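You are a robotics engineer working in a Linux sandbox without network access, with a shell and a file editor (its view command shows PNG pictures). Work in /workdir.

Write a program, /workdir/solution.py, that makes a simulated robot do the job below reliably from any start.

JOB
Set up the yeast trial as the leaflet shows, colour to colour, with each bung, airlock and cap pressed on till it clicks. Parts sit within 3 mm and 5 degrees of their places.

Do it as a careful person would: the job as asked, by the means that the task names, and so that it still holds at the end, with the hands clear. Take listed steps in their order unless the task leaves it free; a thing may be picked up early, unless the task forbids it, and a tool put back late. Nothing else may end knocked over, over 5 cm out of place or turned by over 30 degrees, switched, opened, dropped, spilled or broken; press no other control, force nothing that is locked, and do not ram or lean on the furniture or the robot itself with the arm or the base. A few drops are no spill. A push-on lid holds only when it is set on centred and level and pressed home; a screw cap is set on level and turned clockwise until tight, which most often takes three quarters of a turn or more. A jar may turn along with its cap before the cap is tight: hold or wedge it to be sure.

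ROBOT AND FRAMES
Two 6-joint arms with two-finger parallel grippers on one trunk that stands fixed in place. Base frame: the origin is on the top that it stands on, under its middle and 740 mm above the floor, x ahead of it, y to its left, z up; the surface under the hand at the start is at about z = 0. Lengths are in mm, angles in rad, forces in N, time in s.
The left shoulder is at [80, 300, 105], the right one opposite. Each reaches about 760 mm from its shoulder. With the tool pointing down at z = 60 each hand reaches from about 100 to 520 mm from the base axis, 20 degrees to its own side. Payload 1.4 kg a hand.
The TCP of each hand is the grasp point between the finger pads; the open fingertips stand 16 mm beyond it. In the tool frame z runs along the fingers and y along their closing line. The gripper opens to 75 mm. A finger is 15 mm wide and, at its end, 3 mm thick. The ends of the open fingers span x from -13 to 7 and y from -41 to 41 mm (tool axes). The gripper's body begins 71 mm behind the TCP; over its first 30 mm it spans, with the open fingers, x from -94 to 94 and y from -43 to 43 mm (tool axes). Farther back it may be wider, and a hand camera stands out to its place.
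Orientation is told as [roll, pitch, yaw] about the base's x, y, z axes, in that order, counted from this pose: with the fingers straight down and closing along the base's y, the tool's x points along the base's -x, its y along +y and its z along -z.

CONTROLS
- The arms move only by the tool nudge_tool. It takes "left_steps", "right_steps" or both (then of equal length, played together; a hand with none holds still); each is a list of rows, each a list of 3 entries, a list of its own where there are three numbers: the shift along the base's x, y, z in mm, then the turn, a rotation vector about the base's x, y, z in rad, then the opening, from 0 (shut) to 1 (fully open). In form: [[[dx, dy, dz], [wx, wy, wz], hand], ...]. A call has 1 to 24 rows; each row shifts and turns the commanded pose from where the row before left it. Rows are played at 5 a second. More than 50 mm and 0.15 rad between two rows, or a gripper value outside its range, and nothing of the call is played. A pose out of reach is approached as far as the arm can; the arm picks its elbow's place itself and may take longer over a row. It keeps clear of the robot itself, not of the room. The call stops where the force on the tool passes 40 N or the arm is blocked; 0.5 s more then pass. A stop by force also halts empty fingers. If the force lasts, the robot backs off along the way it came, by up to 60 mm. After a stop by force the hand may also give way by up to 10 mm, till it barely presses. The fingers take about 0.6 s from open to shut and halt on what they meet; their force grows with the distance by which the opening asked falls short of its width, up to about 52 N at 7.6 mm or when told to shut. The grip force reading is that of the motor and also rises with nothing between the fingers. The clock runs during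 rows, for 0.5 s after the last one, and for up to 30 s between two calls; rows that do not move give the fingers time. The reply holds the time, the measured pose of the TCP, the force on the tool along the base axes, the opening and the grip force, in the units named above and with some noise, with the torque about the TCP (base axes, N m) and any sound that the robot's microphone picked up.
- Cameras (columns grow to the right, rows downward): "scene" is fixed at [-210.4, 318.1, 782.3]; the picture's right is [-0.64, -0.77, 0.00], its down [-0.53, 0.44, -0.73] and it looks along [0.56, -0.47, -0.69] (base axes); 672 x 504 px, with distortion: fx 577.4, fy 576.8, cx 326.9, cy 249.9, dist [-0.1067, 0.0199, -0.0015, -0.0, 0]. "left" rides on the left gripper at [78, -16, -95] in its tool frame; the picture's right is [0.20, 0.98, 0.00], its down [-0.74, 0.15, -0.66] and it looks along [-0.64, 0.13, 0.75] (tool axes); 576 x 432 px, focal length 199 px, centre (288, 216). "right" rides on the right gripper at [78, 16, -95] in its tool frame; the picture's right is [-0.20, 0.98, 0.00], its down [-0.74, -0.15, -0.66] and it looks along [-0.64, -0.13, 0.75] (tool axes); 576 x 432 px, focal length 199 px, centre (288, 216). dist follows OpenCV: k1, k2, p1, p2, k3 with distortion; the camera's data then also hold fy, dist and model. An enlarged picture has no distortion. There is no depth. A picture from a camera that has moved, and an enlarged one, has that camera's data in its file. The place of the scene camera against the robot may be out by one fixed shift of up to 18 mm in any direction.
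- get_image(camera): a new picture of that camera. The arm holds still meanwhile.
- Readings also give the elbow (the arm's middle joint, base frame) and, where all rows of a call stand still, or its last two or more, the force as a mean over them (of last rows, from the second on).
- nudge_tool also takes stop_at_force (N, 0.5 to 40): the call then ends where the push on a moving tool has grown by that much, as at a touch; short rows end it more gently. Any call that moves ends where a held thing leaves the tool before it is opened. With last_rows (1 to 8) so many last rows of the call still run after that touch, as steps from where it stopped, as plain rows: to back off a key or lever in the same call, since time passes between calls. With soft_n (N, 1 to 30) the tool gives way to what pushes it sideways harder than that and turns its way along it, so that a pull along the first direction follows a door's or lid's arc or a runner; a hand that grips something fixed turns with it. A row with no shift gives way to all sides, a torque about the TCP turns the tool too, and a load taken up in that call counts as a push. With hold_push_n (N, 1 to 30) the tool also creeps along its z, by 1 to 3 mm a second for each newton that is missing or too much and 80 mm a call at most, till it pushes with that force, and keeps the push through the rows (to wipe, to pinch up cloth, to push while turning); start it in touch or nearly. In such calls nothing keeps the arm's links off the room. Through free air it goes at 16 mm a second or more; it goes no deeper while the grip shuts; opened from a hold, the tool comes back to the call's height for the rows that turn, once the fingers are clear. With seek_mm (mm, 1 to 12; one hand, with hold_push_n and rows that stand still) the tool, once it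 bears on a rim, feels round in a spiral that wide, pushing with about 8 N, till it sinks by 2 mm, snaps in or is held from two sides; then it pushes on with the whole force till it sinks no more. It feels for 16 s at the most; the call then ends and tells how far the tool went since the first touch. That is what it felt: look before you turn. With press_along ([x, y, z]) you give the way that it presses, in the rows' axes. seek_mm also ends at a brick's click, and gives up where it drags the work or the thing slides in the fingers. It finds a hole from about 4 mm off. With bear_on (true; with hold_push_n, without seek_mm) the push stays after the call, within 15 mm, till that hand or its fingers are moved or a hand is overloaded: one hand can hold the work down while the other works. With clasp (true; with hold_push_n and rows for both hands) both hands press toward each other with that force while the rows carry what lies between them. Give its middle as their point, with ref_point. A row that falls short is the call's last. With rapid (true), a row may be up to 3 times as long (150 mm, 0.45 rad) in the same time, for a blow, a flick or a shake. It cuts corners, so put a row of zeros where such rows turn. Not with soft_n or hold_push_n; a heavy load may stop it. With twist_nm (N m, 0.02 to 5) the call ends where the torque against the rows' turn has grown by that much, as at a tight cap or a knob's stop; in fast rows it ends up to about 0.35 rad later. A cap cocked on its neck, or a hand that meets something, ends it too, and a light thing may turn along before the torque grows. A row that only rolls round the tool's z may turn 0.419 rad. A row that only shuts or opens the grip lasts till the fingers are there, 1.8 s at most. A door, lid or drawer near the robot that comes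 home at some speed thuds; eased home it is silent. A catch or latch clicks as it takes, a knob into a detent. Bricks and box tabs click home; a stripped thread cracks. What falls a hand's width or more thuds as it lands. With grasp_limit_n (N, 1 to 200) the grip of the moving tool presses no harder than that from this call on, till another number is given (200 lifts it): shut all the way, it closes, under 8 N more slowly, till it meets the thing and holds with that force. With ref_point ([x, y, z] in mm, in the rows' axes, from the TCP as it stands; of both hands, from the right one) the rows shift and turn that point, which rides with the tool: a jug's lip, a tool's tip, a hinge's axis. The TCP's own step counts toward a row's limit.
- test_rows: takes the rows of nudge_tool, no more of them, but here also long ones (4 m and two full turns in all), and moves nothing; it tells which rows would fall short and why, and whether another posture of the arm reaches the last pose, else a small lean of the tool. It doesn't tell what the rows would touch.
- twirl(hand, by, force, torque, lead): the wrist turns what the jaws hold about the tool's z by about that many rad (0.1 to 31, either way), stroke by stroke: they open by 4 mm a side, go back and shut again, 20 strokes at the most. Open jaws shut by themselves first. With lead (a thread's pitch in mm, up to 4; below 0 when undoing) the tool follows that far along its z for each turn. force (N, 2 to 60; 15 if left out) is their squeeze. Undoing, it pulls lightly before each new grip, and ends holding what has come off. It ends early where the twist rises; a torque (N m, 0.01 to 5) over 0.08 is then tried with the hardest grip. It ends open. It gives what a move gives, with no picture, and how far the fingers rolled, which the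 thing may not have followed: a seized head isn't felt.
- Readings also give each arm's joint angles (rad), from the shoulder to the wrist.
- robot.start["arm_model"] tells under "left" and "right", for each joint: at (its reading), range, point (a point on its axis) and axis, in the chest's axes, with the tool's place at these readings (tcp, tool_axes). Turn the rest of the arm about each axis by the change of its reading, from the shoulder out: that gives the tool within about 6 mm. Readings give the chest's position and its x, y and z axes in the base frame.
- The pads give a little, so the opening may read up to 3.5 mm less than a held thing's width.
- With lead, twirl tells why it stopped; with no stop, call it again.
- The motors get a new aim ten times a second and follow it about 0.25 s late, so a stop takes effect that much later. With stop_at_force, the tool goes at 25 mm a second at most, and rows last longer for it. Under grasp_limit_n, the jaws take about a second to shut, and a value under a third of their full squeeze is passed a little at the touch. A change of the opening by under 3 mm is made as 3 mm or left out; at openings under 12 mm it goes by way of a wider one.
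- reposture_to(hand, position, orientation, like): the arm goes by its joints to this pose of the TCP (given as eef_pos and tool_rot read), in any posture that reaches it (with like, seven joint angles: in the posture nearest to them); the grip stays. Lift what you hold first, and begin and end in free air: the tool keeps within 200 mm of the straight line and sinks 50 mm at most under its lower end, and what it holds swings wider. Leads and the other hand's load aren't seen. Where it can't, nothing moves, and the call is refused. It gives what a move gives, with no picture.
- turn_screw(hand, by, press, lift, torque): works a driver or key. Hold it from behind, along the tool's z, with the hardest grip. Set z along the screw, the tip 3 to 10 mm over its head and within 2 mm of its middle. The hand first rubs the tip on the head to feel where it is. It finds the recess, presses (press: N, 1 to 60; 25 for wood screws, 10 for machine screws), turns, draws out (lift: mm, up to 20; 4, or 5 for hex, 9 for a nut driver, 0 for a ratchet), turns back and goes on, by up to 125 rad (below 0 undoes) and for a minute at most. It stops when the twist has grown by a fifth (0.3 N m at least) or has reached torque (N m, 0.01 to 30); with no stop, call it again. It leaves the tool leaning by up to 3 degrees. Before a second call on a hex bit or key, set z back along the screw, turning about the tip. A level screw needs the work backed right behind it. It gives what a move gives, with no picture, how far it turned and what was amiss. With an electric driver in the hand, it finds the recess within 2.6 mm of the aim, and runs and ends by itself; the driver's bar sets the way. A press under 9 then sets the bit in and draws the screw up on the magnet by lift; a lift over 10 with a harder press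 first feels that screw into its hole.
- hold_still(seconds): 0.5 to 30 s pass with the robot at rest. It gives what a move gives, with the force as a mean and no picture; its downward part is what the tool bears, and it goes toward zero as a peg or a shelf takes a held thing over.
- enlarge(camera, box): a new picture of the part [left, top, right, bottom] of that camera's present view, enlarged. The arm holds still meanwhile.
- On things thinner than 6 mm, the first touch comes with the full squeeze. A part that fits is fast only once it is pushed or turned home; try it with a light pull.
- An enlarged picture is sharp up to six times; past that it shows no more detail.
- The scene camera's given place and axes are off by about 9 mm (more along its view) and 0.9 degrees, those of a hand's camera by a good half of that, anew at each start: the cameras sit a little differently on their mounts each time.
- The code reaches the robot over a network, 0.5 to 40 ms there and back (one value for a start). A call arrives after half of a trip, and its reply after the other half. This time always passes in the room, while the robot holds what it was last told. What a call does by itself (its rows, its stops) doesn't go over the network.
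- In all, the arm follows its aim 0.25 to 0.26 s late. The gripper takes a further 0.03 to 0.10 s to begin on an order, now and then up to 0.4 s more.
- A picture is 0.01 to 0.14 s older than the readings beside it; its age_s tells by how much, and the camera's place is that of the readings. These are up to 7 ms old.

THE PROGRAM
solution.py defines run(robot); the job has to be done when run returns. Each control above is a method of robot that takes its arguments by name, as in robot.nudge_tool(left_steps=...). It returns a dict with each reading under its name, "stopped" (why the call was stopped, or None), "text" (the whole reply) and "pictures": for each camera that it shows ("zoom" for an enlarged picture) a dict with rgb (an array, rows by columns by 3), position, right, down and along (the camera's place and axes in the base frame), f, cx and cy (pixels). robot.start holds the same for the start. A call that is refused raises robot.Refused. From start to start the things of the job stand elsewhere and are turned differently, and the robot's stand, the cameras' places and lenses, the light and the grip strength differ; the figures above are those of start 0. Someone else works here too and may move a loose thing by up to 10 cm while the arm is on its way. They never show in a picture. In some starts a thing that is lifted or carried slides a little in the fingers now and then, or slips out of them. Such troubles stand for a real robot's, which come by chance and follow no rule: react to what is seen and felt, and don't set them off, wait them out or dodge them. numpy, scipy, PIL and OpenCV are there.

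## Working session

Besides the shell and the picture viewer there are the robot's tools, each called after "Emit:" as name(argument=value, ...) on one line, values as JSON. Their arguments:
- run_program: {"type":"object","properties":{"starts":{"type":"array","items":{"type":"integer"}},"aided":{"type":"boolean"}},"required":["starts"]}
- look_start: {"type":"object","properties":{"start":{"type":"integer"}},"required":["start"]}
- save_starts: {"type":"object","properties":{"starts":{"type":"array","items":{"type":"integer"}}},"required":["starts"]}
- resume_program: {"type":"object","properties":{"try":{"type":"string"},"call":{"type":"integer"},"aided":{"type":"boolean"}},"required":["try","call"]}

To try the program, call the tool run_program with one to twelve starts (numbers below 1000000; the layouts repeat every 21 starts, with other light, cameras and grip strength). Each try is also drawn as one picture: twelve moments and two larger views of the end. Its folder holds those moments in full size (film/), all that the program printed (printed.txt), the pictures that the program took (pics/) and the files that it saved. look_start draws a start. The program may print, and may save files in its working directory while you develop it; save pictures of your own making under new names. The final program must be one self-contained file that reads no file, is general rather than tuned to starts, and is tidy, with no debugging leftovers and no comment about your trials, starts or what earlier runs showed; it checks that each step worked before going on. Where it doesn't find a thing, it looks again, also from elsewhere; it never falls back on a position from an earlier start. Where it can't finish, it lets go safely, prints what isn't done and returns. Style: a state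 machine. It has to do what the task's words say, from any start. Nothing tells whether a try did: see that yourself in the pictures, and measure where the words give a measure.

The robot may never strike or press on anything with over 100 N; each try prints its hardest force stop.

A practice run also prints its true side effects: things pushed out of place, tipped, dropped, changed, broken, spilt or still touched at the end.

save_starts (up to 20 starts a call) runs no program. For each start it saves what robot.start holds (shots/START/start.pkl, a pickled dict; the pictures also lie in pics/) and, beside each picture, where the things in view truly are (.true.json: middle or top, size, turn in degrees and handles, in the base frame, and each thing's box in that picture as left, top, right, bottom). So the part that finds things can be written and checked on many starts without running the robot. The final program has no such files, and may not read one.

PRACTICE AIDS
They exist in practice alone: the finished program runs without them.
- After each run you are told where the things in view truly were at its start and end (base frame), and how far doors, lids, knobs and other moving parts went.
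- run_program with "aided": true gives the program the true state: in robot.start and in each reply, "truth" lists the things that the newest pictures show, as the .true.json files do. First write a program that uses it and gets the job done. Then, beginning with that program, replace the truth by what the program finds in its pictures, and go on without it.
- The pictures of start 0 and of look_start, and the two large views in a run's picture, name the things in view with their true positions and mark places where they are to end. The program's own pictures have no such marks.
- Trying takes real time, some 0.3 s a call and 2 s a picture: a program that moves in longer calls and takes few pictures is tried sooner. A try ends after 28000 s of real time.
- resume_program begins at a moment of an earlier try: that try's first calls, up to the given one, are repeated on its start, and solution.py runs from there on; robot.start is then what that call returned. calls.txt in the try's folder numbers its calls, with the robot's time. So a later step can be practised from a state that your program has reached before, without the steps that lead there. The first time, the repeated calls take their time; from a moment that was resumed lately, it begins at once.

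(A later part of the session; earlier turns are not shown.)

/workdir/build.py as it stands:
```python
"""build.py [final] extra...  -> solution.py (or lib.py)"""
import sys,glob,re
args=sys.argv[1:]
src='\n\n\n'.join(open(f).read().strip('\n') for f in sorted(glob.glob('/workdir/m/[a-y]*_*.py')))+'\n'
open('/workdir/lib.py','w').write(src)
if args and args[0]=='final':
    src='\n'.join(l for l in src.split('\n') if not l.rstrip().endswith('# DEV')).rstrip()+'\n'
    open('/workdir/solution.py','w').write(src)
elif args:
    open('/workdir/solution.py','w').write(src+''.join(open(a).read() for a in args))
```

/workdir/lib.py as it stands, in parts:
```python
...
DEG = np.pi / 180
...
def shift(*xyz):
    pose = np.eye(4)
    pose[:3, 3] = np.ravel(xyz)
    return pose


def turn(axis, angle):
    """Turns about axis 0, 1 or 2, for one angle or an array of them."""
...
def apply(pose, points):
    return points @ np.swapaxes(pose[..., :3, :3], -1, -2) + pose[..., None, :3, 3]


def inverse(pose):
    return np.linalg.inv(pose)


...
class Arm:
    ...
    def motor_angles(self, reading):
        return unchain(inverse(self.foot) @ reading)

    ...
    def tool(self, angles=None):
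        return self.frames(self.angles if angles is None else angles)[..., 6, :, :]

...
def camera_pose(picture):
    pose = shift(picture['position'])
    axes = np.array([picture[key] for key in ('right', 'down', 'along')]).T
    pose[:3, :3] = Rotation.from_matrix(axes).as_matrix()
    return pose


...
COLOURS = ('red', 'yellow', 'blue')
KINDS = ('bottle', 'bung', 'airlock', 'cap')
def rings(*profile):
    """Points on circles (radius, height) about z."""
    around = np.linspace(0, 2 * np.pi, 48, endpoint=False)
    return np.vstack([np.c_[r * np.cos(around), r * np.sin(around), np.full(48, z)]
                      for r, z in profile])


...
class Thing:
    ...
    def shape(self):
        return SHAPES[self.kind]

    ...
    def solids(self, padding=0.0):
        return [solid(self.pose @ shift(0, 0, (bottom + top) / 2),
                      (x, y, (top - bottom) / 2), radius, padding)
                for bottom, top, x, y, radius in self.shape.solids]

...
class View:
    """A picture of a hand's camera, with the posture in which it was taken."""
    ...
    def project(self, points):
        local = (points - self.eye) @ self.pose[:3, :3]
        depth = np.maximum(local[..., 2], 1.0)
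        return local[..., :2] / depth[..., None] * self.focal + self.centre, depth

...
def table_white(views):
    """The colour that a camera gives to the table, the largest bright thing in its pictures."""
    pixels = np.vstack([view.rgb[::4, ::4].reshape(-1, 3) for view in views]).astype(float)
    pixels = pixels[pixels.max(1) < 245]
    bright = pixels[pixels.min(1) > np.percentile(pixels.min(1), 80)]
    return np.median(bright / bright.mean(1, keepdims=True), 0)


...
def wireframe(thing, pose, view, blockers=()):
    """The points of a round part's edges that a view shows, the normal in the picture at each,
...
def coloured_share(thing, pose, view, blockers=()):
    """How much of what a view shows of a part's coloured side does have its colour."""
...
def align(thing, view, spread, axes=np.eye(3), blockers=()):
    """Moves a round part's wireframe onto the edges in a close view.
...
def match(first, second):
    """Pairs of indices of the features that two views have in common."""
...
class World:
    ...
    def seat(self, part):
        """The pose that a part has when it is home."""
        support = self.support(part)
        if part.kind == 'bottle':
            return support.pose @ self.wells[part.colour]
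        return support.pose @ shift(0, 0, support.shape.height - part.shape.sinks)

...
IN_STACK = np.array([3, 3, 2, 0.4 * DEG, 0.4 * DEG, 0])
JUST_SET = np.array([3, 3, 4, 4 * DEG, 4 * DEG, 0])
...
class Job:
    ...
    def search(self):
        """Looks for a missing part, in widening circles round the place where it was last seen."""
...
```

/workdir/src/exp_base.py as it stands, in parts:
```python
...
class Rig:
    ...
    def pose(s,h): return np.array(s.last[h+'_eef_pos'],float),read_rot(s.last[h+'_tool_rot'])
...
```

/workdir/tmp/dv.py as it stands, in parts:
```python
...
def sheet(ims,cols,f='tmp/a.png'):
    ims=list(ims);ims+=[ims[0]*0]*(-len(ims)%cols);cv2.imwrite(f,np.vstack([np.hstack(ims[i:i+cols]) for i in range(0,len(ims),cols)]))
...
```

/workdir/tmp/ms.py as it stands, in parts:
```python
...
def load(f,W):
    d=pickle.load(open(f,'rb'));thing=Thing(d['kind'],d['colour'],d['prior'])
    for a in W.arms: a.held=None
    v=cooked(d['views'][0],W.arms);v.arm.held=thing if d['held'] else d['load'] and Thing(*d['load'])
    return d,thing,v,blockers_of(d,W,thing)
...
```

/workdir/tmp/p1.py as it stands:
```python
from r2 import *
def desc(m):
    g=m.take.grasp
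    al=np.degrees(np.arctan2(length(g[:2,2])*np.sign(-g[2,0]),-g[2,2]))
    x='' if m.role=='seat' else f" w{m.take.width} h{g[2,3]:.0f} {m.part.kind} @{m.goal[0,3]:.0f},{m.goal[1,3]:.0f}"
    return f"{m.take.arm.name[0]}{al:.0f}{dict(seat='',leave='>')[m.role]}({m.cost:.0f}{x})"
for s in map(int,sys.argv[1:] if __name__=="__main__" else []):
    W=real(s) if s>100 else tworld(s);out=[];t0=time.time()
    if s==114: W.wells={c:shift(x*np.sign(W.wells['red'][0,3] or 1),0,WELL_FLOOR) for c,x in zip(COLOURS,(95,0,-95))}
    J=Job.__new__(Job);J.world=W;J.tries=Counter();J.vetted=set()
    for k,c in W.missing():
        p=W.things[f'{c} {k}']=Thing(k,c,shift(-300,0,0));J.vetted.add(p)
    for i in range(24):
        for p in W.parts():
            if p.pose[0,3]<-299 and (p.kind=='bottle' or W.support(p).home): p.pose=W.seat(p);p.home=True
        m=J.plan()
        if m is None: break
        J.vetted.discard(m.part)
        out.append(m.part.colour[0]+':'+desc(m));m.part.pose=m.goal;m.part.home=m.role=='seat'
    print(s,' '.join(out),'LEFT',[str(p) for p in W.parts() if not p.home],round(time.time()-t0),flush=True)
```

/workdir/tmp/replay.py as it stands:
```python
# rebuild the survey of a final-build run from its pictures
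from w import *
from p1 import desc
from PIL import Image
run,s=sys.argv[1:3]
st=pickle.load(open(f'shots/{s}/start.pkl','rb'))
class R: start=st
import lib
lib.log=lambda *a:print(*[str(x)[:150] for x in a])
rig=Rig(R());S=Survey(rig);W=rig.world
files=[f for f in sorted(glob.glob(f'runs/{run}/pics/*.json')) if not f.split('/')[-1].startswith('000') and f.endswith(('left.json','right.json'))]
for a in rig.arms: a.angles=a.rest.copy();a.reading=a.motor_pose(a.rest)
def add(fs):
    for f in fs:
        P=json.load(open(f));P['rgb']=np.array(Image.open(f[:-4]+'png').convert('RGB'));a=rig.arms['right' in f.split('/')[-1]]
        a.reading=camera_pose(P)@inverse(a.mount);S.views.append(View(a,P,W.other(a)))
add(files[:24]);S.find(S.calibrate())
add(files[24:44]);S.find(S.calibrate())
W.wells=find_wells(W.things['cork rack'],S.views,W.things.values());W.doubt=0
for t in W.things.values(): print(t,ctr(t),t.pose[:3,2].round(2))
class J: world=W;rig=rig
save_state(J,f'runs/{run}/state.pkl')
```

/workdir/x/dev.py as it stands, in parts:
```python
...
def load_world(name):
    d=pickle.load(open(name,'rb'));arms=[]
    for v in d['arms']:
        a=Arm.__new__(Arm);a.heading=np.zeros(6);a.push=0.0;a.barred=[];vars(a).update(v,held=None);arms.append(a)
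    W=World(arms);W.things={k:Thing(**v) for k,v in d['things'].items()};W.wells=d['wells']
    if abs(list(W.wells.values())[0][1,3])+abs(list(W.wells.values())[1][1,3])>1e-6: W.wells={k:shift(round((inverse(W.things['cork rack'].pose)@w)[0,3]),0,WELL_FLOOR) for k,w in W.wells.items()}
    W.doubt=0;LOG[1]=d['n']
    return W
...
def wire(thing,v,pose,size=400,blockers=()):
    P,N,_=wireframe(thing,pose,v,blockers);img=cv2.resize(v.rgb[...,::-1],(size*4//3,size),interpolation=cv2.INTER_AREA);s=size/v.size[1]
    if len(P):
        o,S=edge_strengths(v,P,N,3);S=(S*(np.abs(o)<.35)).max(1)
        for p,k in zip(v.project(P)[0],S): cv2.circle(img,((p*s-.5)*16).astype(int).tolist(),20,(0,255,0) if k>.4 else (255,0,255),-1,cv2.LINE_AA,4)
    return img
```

```bash
cd /workdir && cat > tmp/g1.py <<'E'
import glob,cv2,numpy as np,json
from PIL import Image
import lib
class V: pass
def white(run,arm):
    vs=[]
    for f in sorted(glob.glob(f'runs/{run}/pics/*_{arm}.png'))[1:13]:
        v=V();v.rgb=np.array(Image.open(f).convert('RGB'));vs.append(v)
    return lib.table_white(vs)
w=white('047_start4201','right');print(w)
ims=[]
for n in (783,833,885,939,987):
    rgb=np.array(Image.open(f'runs/047_start4201/pics/{n}_zoom.png').convert('RGB'))
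    b=cv2.GaussianBlur(rgb,(0,0),0.7)/w
    h,s,v=cv2.split(cv2.cvtColor(b.astype(np.float32),cv2.COLOR_RGB2HSV))
    H,W=h.shape;r=np.s_[int(.35*H):int(.6*H),int(.47*W):int(.56*W)]
    print(n,np.percentile(h[r],[10,50,90]).round(),np.percentile(s[r],[10,50,90]).round(2),np.percentile(v[r],[10,50,90]).round())
    m=((h>=205)&(h<240)&(s>.3)&(v*s>12))
    ims.append(np.vstack([cv2.resize(rgb[...,::-1],(288,216)),cv2.resize(np.dstack([m*np.uint8(255)]*3),(288,216))]))
cv2.imwrite('tmp/a.png',np.hstack(ims))
E
./py tmp/g1.py; python3 - <<'E'
import re,glob,collections,numpy as np
D=collections.defaultdict(list)
for f in glob.glob('/workdir/runs/04[46]*/log.txt'):
    for l in open(f):
        m=re.search(r'measure (\w+) (\w+) ([\d.]+) ([\d.]+) ([\d.]+) \[(.*?)\] lean',l)
        if m: D[m[2],m[1]].append([float(m[i]) for i in (3,4,5)])
for k in sorted(D):
    A=np.array(D[k]);print(k,len(A),'edges',np.percentile(A[:,0],[0,1,3,10,50]).round(2),'colour',np.percentile(A[:,1],[0,1,3,10,50]).round(2))
for k in sorted(D):
    if k[0]=='airlock': print(k,[a for a in D[k] if a[0]<.42 or a[1]<.4])
E
```

```text
[1.09302326 1.0134357  0.89361702]
783 [226. 227. 228.] [0.37 0.41 0.47] [82. 92. 98.]
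833 [226. 227. 228.] [0.37 0.41 0.47] [79. 90. 97.]
885 [226. 227. 230.] [0.38 0.41 0.44] [84. 93. 97.]
939 [226. 227. 229.] [0.39 0.41 0.44] [ 93. 103. 109.]
987 [226. 227. 228.] [0.39 0.41 0.43] [ 96. 106. 110.]
('airlock', 'blue') 274 edges [0.12 0.36 0.45 0.49 0.59] colour [0.   0.28 0.47 0.62 0.94]
('airlock', 'red') 250 edges [0.1  0.35 0.4  0.46 0.56] colour [0.   0.68 0.74 0.81 0.92]
('airlock', 'yellow') 251 edges [0.17 0.26 0.32 0.42 0.54] colour [0.38 0.4  0.42 0.47 0.68]
('bottle', 'blue') 219 edges [0.5  0.52 0.56 0.58 0.66] colour [0.   0.11 0.32 0.49 0.73]
('bottle', 'red') 223 edges [0.46 0.49 0.5  0.54 0.64] colour [0.   0.38 0.42 0.48 0.71]
('bottle', 'yellow') 204 edges [0.49 0.53 0.54 0.59 0.65] colour [0.06 0.17 0.42 0.52 0.83]
('bung', 'blue') 273 edges [0.03 0.61 0.67 0.76 0.93] colour [0.   0.94 1.   1.   1.  ]
('bung', 'red') 277 edges [0.03 0.66 0.67 0.72 0.91] colour [0. 1. 1. 1. 1.]
('bung', 'yellow') 251 edges [0.61 0.66 0.68 0.73 0.93] colour [0.97 1.   1.   1.   1.  ]
('cap', 'blue') 207 edges [0.58 0.62 0.64 0.67 0.72] colour [0.93 1.   1.   1.   1.  ]
('cap', 'red') 162 edges [0.64 0.65 0.65 0.68 0.73] colour [0.96 0.98 1.   1.   1.  ]
('cap', 'yellow') 177 edges [0.07 0.65 0.68 0.7  0.75] colour [0.   0.98 1.   1.   1.  ]
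('airlock', 'blue') [[0.39, 0.96, 1.0], [0.4, 1.0, 0.74], [0.12, 0.0, 1.0], [0.24, 0.05, 1.0], [0.38, 0.32, 1.0], [0.32, 0.28, 1.0], [0.75, 0.34, 1.0], [0.74, 0.28, 1.0]]
('airlock', 'red') [[0.41, 0.95, 0.64], [0.39, 0.97, 0.79], [0.35, 0.81, 0.78], [0.35, 0.86, 0.73], [0.36, 0.84, 0.73], [0.37, 0.86, 0.72], [0.34, 0.97, 0.43], [0.4, 0.9, 0.76], [0.4, 0.9, 0.75], [0.41, 0.94, 0.69], [0.1, 0.0, 1.0], [0.41, 0.96, 1.0]]
('airlock', 'yellow') [[0.73, 0.39, 1.0], [0.36, 0.67, 0.7], [0.34, 0.73, 0.78], [0.39, 0.73, 0.71], [0.4, 0.71, 0.72], [0.38, 0.79, 0.77], [0.4, 0.75, 0.77], [0.39, 0.82, 0.78], [0.41, 0.78, 0.77], [0.17, 0.44, 1.0], [0.22, 0.64, 0.99], [0.35, 0.72, 0.57], [0.38, 0.95, 0.5], [0.28, 0.48, 1.0], [0.29, 0.45, 1.0], [0.26, 0.42, 1.0], [0.26, 0.45, 1.0], [0.31, 0.44, 1.0], [0.35, 0.44, 1.0], [0.26, 0.44, 0.97], [0.41, 0.75, 0.53], [0.56, 0.38, 1.0]]
```

View /workdir/tmp/a.png

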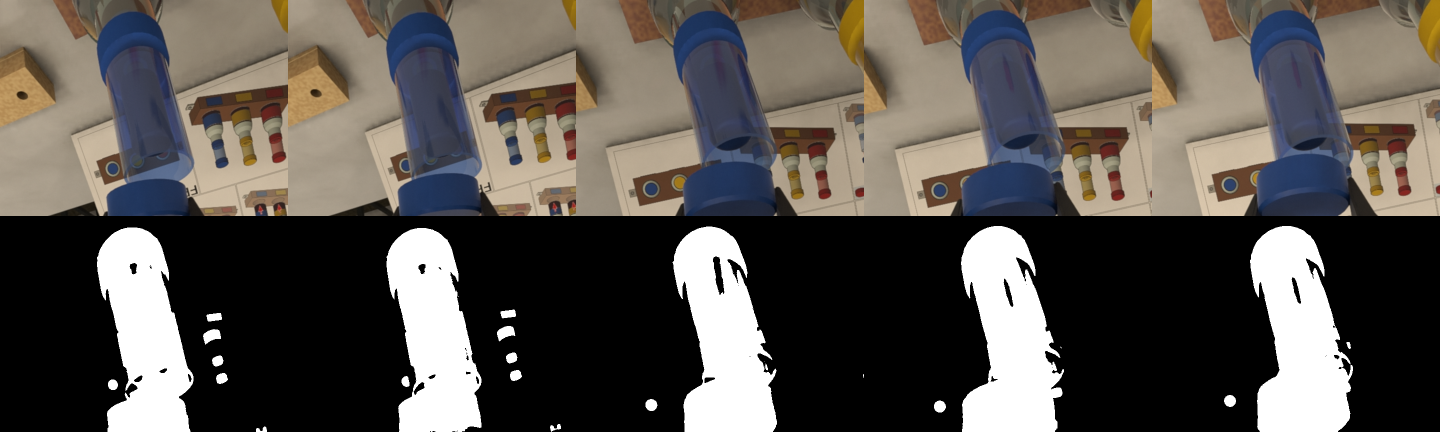

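Emit:
save_starts(starts=[4201])

```text
shots/4201: start.pkl, pics/000_scene.true.json, pics/000_right.true.json, pics/000_left.true.json
```

```bash
cd /workdir && cat tmp/w.py; cat runs/047_start4201/pics/783_zoom.json | head -c 700; ./zm 047_start4201 520-700 180
```

```text
from dv import *
def tworld(s):
    T=truth(s);st=pickle.load(open(f'shots/{s}/start.pkl','rb'));arms=[Arm(h,st) for h in ('left','right')]
    W=World(arms);W.doubt=0
    for a in arms: a.angles=a.rest.copy()
    for n,t in T.items():
        c=np.array(t['centre']);k=n.split()
        if k[0] in COLOURS:
            h=SHAPES[k[1]].height
            W.things[n]=Thing(k[1],k[0],shift(c)@turn(2,t['yaw']*DEG)@turn(1,-t['tilt']*DEG)@shift(0,0,-h/2))
    t=T['airlock stand'];W.things['wood stand']=Thing('stand','wood',shift(*t['centre'][:2],0)@turn(2,t['yaw']*DEG))
    ry=t['yaw'];sc=np.array(t['centre'][:2]);t=T.get('leaflet',dict(yaw=-90,centre=[670,-200,133]));y=t['yaw']
    W.things['white leaflet']=Thing('leaflet','white',shift(t['centre'])@turn(2,(y+90)*DEG)@shift(-18,0,0)@turn(1,LEAFLET_LEAN-np.pi/2))
    y=ry;c={-90:sc+(-80,290),-45:sc+(-262,148),0:(400,70)}.get(int(y))
    r=W.things['cork rack']=Thing('rack','cork',shift(*c,0)@turn(2,y*DEG))
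    W.wells={c:shift(x,0,WELL_FLOOR) for c,x in zip(COLOURS,(-95,0,95))}
    return W
if __name__=='__main__':
    for s in range(20):
        T=truth(s);print(s,len(T),T.get('leaflet',{}).get('yaw'),T.get('leaflet',{}).get('centre'),T.get('airlock stand',{}).get('centre'),sorted({f'{c} {k}' for c in COLOURS for k in KINDS}-set(T)))
    for s in (0,8,11):
        f=pickle.load(open(f'runs/008_start{s}/found.pkl','rb'))[2]
        print(s,[(t.kind,t.pose[:3,3].round(),np.degrees(np.arctan2(t.pose[1,1 if t.kind=='leaflet' else 0],t.pose[0,1 if t.kind=='leaflet' else 0])).round()) for t in f[:3]])
{"position": [265.6, -77.1, 278.0], "right": [0.3192, 0.9259, 0.2018], "down": [0.2159, -0.2783, 0.9359], "along": [0.9228, -0.2552, -0.2888], "f": 518.8, "cx": 291.9, "cy": 480.5, "age_s": 0.029}
```

View /workdir/tmp/mo.png

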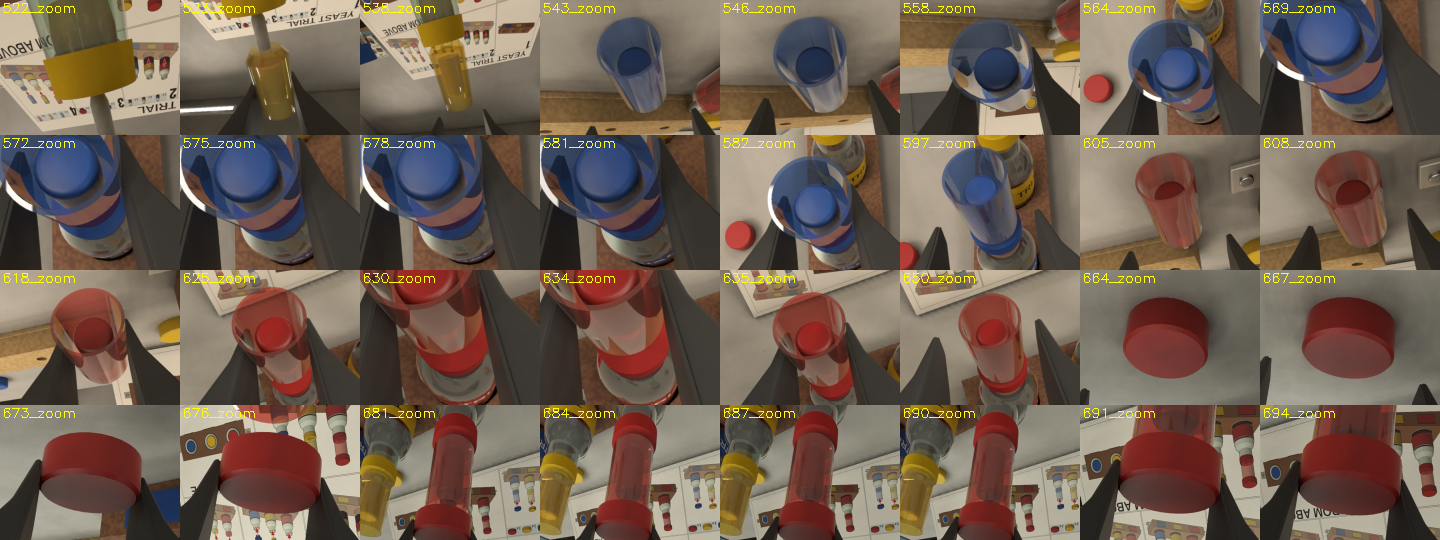

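```bash
cd /workdir && python3 build.py >/dev/null; time ./py tmp/replay.py 047_start4201 4201 | tail -20; cat > tmp/g2.py <<'E'
from w import *
from PIL import Image
run='047_start4201'
W=load_world(f'runs/{run}/state.pkl');a=W.arms[1]
def view(n,width=40):
    f=f'runs/{run}/pics/{n}_zoom.json';P=json.load(open(f));P['rgb']=np.array(Image.open(f[:-4]+'png').convert('RGB'))
    a.reading=camera_pose(P)@inverse(a.mount);a.width=width;a.angles=a.motor_angles(a.reading);return View(a,P,None)
for c in COLOURS:
    for k in KINDS:
        p=W.things.setdefault(f'{c} {k}',Thing(k,c,np.eye(4)));p.pose=W.seat(p)
t=W.things['blue airlock'];p0=t.pose.copy();print(ctr(t))
ims=[]
for n in (597,783,786,833,885,939,987):
    v=view(n,40 if n>600 else 48);t.pose=p0
    cap=Thing('cap','blue',a.tool()@inverse(shift(0,0,10)@turn(1,np.pi-30*DEG)@shift(-1,0,-12)))
    B=[s for o in W.things.values() if o is not t and o.kind!='leaflet' and str(o)!='blue cap' for s in o.solids()]+(cap.solids() if n>600 else [])
    for sp in (IN_STACK,JUST_SET):
        p,e=align(t,v,sp,np.eye(3),B);print(n,round(e,2),ctr(t,p),(p[:3,2]/DEG).round(1)[:2],coloured_share(t,p,v,B))
    ims.append(wire(t,v,p,255,B))
    # centre of the zoom box tells where the program expected it
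    px=v.project(apply(p,rings(*sum(t.shape.profile,[]))))[0];print('   box',px.min(0),px.max(0),(px.min(0)+px.max(0))/2-v.size/2,v.focal/v.project(t.middle)[1])
sheet(ims,4)
E
./py tmp/g2.py
```

```text
yellow True [('bottle', 510.0, 33.0, 61.0, 0.9), ('bottle', 383.0, 0.0, 68.0, 0.55), ('bottle', 510.0, 33.0, 61.0, 0.9), ('bung', 504.0, -137.0, 10.0, 0.61), ('bu
blue True [('bottle', 183.0, 43.0, 60.0, 0.82), ('bung', 590.0, -440.0, 10.0, 0.48), ('bung', 255.0, 344.0, 21.0, 0.96), ('bung', 219.0, 3.0, 10.0, 0.48), ('bun
level [-0.1  0.1  0.4] [-0.5  0.4  1.  -0.5 -0.1  0.3 -0.1 -1.6  0.4 -0.2  0.2]
labels -1 [[0.0, 0.0, 0.0], [0.0, 0.0, 0.0], [0.0, 0.0, 0.0]]
labels 1 [[0.0, 0.0, 4.6], [0.0, 5.0, 0.0], [5.2, 0.0, 0.0]]
white leaflet [639.7 -20.  131.7] lean 60.0 [-0.9  0.   0.5]
cork rack [382.8   0.7  19.9] lean 0.0 [0. 0. 1.]
wood stand [ 462.9 -289.3   14.1] lean 0.0 [0. 0. 1.]
red bottle [528.6 385.4  65. ] lean 0.0 [0. 0. 1.]
red bung [436.7 196.5  13.6] lean 0.0 [0. 0. 1.]
red airlock [ 392.2 -207.7   14.5] lean 90.0 [-1.   0.1 -0. ]
red cap [230.1 -67.9   7.4] lean 0.0 [0. 0. 1.]
yellow bottle [509.8  32.8  64.3] lean 0.0 [0. 0. 1.]
yellow bung [333.8 320.5  14. ] lean 0.0 [-0. -0.  1.]
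yellow airlock [ 238.5 -320.6   16.2] lean 90.0 [ 1.  -0.1  0. ]
yellow cap [ 505.7 -136.3    6.3] lean 0.0 [0. 0. 1.]
blue bottle [182.9  42.9  64.3] lean 0.0 [0. 0. 1.]
blue bung [255.5 343.5  14. ] lean 0.0 [-0.  0.  1.]
blue airlock [ 385.4 -284.6   16. ] lean 90.0 [-0.9 -0.5  0. ]
blue cap [219.8   2.6   8.2] lean 0.0 [-0. -0.  1.]
[382.7 -94.3 169.9] lean 0.0
597 0.57 [381.  -93.6 170.2] lean 0.4 [ 0.4 -0.1] 0.5
597 0.57 [380.9 -93.6 170.2] lean 0.5 [ 0.5 -0.2] 0.5
   box [134.3  37.7] [375.3 349.2] [-33.2 -22.6] 5.160872310086034
783 0.48 [382.6 -93.2 170.6] lean 0.4 [-0.4  0.2] 0.9516129032258065
783 0.47 [382.7 -93.3 170.6] lean 0.6 [-0.5  0.3] 0.9516129032258065
   box [211.3  65.3] [388.4 379.7] [11.8  6.5] 3.8751632945675962
786 0.45 [382.3 -92.6 170.6] lean 0.5 [-0.5  0.2] 0.9047619047619048
786 0.46 [382.2 -92.6 170.8] lean 0.7 [-0.7  0.2] 0.9032258064516129
   box [213.2  65.5] [388.8 381.1] [13.   7.3] 3.8631340348965497
833 0.47 [382.  -92.6 170.6] lean 0.4 [-0.4  0. ] 0.9516129032258065
833 0.47 [381.9 -92.6 170.7] lean 0.6 [-0.6  0.1] 0.9516129032258065
   box [213.7  64.8] [388.2 381.5] [12.9  7.1] 3.871566734775482
885 0.5 [381.8 -92.4 170.8] lean 0.5 [-0.5  0. ] 0.8666666666666667
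885 0.51 [381.7 -92.4 171. ] lean 0.7 [-0.7 -0. ] 0.8666666666666667
   box [212.3  67.3] [402.5 371.2] [19.4  3.3] 4.081179619281352
939 0.44 [382.4 -92.6 170.2] lean 0.3 [-0.3  0.2] 0.8666666666666667
939 0.46 [382.1 -92.7 170.5] lean 0.4 [-0.4  0.1] 0.8666666666666667
   box [211.7  65.8] [402.6 368.8] [19.2  1.3] 4.137777499418548
987 0.45 [382.4 -92.3 170.1] lean 0.3 [-0.2  0.1] 0.85
987 0.44 [382.4 -92.4 170.2] lean 0.3 [-0.2  0.2] 0.85
   box [213.9  64.3] [403.3 370.6] [20.6  1.4] 4.132553792179622
real	0m44.781s
user	0m46.219s
sys	0m0.823s
```

View /workdir/tmp/a.png

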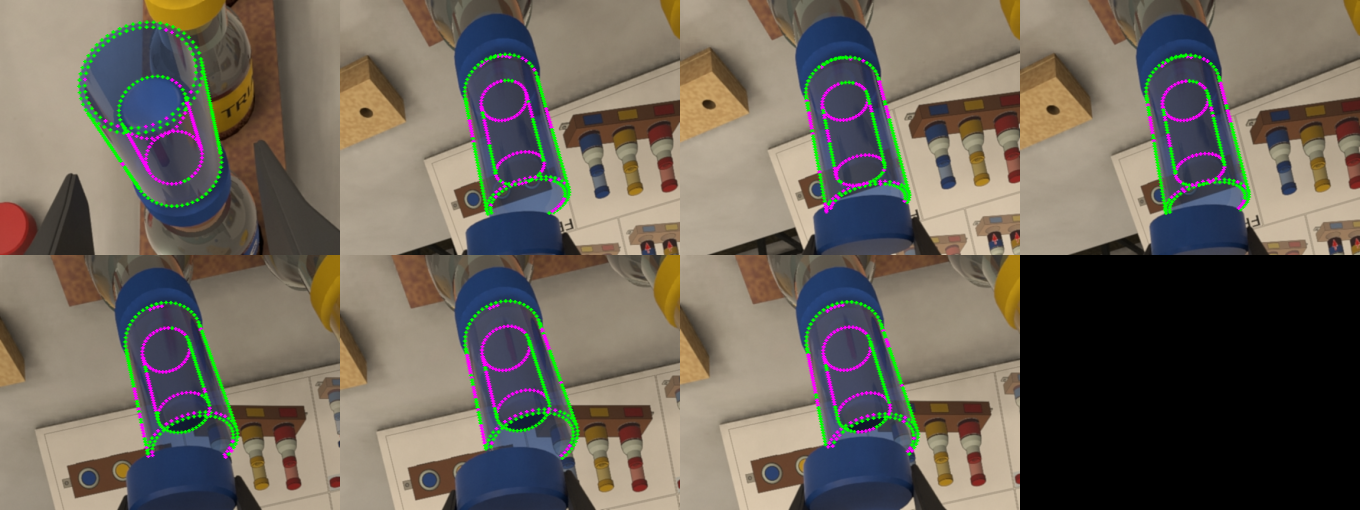

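```bash
cd /workdir && cat > tmp/g3.py <<'E'
exec(open('tmp/g2.py').read().split("t=W.things['blue airlock']")[0])
air=W.things['blue airlock'];bung=W.things['blue bung'];ims=[]
def B(t): return [s for o in W.things.values() if o is not t and o.kind not in('leaflet','cap') and str(o)!='red airlock' for s in o.solids(2*(o.kind not in KINDS))]
v=view(564,33);a.held=air
best=None
for dz in (25,35,45,55):
    air.pose=shift(0,0,dz)@W.seat(air);p,e=align(air,v,JUST_SET,np.eye(3),B(air));print(dz,e,ctr(air,p))
    if best is None or e>best[0]: best=(e,p)
air.pose=best[1];grasp=inverse(air.pose)@a.tool();ims.append(wire(air,v,air.pose,255,B(air)))
for n in (569,572,575,578,581):
    v=view(n,33);air.pose=a.tool()@inverse(grasp)
    p,e=align(bung,v,IN_STACK,np.eye(3),B(bung));P,_,s=wireframe(bung,p,v,B(bung))
    print(n,round(e,2),coloured_share(bung,p,v,B(bung)),len(P),round(s,2),ctr(bung,p),(p[:3,2]/DEG).round(1)[:2],'air',ctr(air),(air.pose[:3,2]/DEG).round(1)[:2])
    ims.append(wire(bung,v,p,255,B(bung)));bung.pose=p
    px=v.project(apply(p,rings(*sum(bung.shape.profile,[]))))[0];print('   box',(px.min(0)+px.max(0))/2-v.size/2,v.focal/v.project(bung.middle)[1])
sheet(ims,3)
E
./py tmp/g3.py; python3 - <<'E'
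import re,glob,collections,numpy as np
for f in sorted(glob.glob('/workdir/runs/04[46]*/log.txt')):
    st='';out=[]
    for l in open(f):
        m=re.match(r'\[\d+ \d+s\] ([A-Z_]+) (\w+) (\w+)',l)
        if m: st=m.groups()
        m=re.search(r'measure (\w+) (\w+) ([\d.]+) ([\d.]+) ([\d.]+) \[(.*?)\] lean ([\d.]+)',l)
        if m and st[0]=='LINE_UP' and st[2]!=m[2] and (float(m[7])>2 or float(m[5])<.35): out.append(f'{m[1][0]}-{m[2]} e{m[3]} s{m[5]} l{m[7]}')
    if out: print(f[14:27],out)
E
```

```text
25 0.2741530317749326 [376.7 -92.9 188.3] lean 8.2
35 0.705163085764396 [379.2 -95.9 217.9] lean 1.1
45 0.7051589009383068 [379.2 -95.9 217.9] lean 1.1
55 0.7058810205732226 [379.2 -95.9 217.9] lean 1.1
569 0.79 1.0 42 0.26 [380.7 -92.  135.8] lean 2.0 [ 1.3 -1.5] air [380.8 -92.5 201.3] lean 0.1 [-0.  -0.1]
   box [6.6 0.8] 5.953905493010533
572 0.84 1.0 41 0.26 [381.5 -92.3 139.4] lean 3.4 [ 2.3 -2.5] air [381.9 -92.2 197.1] lean 1.9 [ 1.5 -1.2]
   box [ 3.1 -1.9] 6.204982293271276
575 0.67 1.0 40 0.25 [381.9 -92.5 138.7] lean 4.5 [ 2.8 -3.6] air [383.5 -95.4 200.1] lean 3.6 [ 2.4 -2.6]
   box [4.3 4.5] 6.078929287074425
578 0.72 1.0 56 0.35 [380.9 -92.1 135.9] lean 5.9 [ 4.1 -4.2] air [385.1 -95.  199. ] lean 3.4 [ 2.1 -2.7]
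   box [-5.2  2. ] 6.0136992120264345
581 0.79 1.0 31 0.19 [381.  -92.  132.9] lean 6.1 [ 4.1 -4.5] air [384.5 -96.5 197.4] lean 4.9 [ 3.5 -3.5]
   box [2. 5.] 5.978736182313444
044_start2108 ['b-bung e0.96 s0.23 l0.6', 'b-bung e0.95 s0.24 l0.5']
044_start2116 ['b-bung e0.91 s0.91 l2.1']
044_start2117 ['b-bung e0.95 s0.25 l1.5', 'b-bung e0.91 s0.25 l1.6']
044_start2118 ['b-bung e0.89 s0.23 l0.6', 'b-bung e0.89 s0.24 l0.5', 'b-bung e0.91 s0.2 l0.7', 'b-bung e0.89 s0.23 l0.6', 'b-bung e0.88 s0.24 l0.5', 'b-bung e0.86 s0.25 l0.5']
046_start3158 ['b-bung e0.89 s0.25 l0.3', 'b-bung e0.94 s0.25 l0.5', 'b-bung e0.94 s0.23 l0.5', 'b-bung e0.93 s0.23 l0.4', 'b-bung e0.92 s0.24 l0.6']
046_start3165 ['b-bung e0.94 s0.73 l2.4', 'b-bung e0.9 s0.84 l2.6', 'b-bung e0.88 s0.85 l2.6', 'b-bung e0.92 s0.77 l2.5', 'b-bung e0.89 s0.69 l2.3', 'b-airlock e0.45 s0.78 l2.1', 'b-airlock e0.46 s0.73 l2.1', 'b-airlock e0.46 s0.72 l2.1']
046_start3167 ['b-bung e0.94 s0.27 l2.0', 'b-bung e0.96 s0.29 l2.1', 'b-bung e0.92 s0.27 l2.1', 'y-bung e0.94 s0.32 l0.7']
046_start3168 ['b-bung e0.85 s0.37 l2.1']
046_start3170 ['b-bung e0.97 s0.69 l2.1']
```

View /workdir/tmp/a.png

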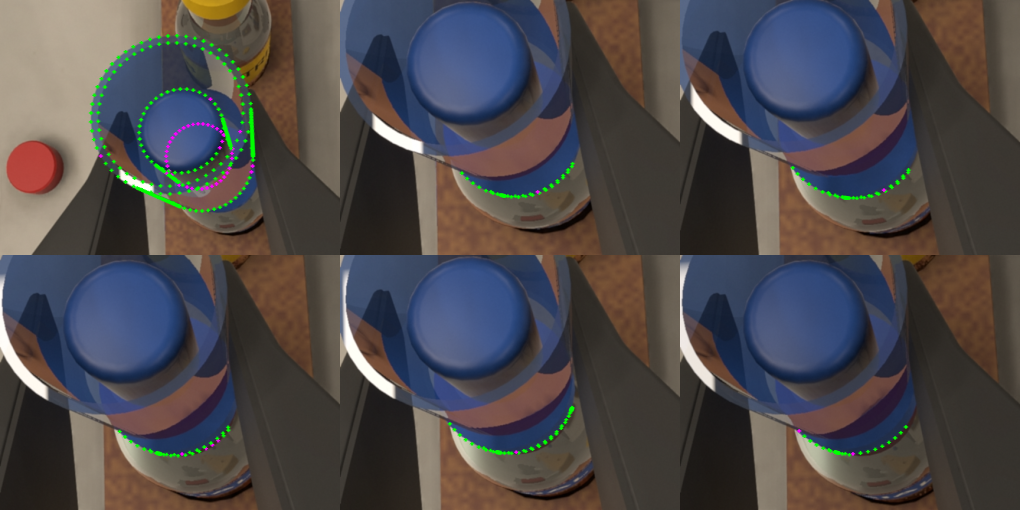

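```bash
cd /workdir && cmp solution.py tmp/final_047.py && echo same && wc -l solution.py m/*.py && ls runs | tail -15 && ls runs/047_start4203
```

```text
same
  2386 solution.py
   134 m/a_head.py
   220 m/b_arm.py
   134 m/c_things.py
   171 m/d_view.py
   126 m/da_wire.py
   148 m/e_calib.py
   228 m/f_find.py
   207 m/g_plan.py
   188 m/h_robot.py
    90 m/i_survey.py
   275 m/j_grasp.py
   497 m/k_job.py
  4804 total
046_start3167
046_start3168
046_start3170
047_start4201
047_start4202
047_start4203
047_start4204
047_start4205
047_start4206
047_start4207
047_start4208
047_start4210
047_start4212
047_start4214
047_start4216
calls.txt
film
film.png
pics
printed.txt
solution.py
```

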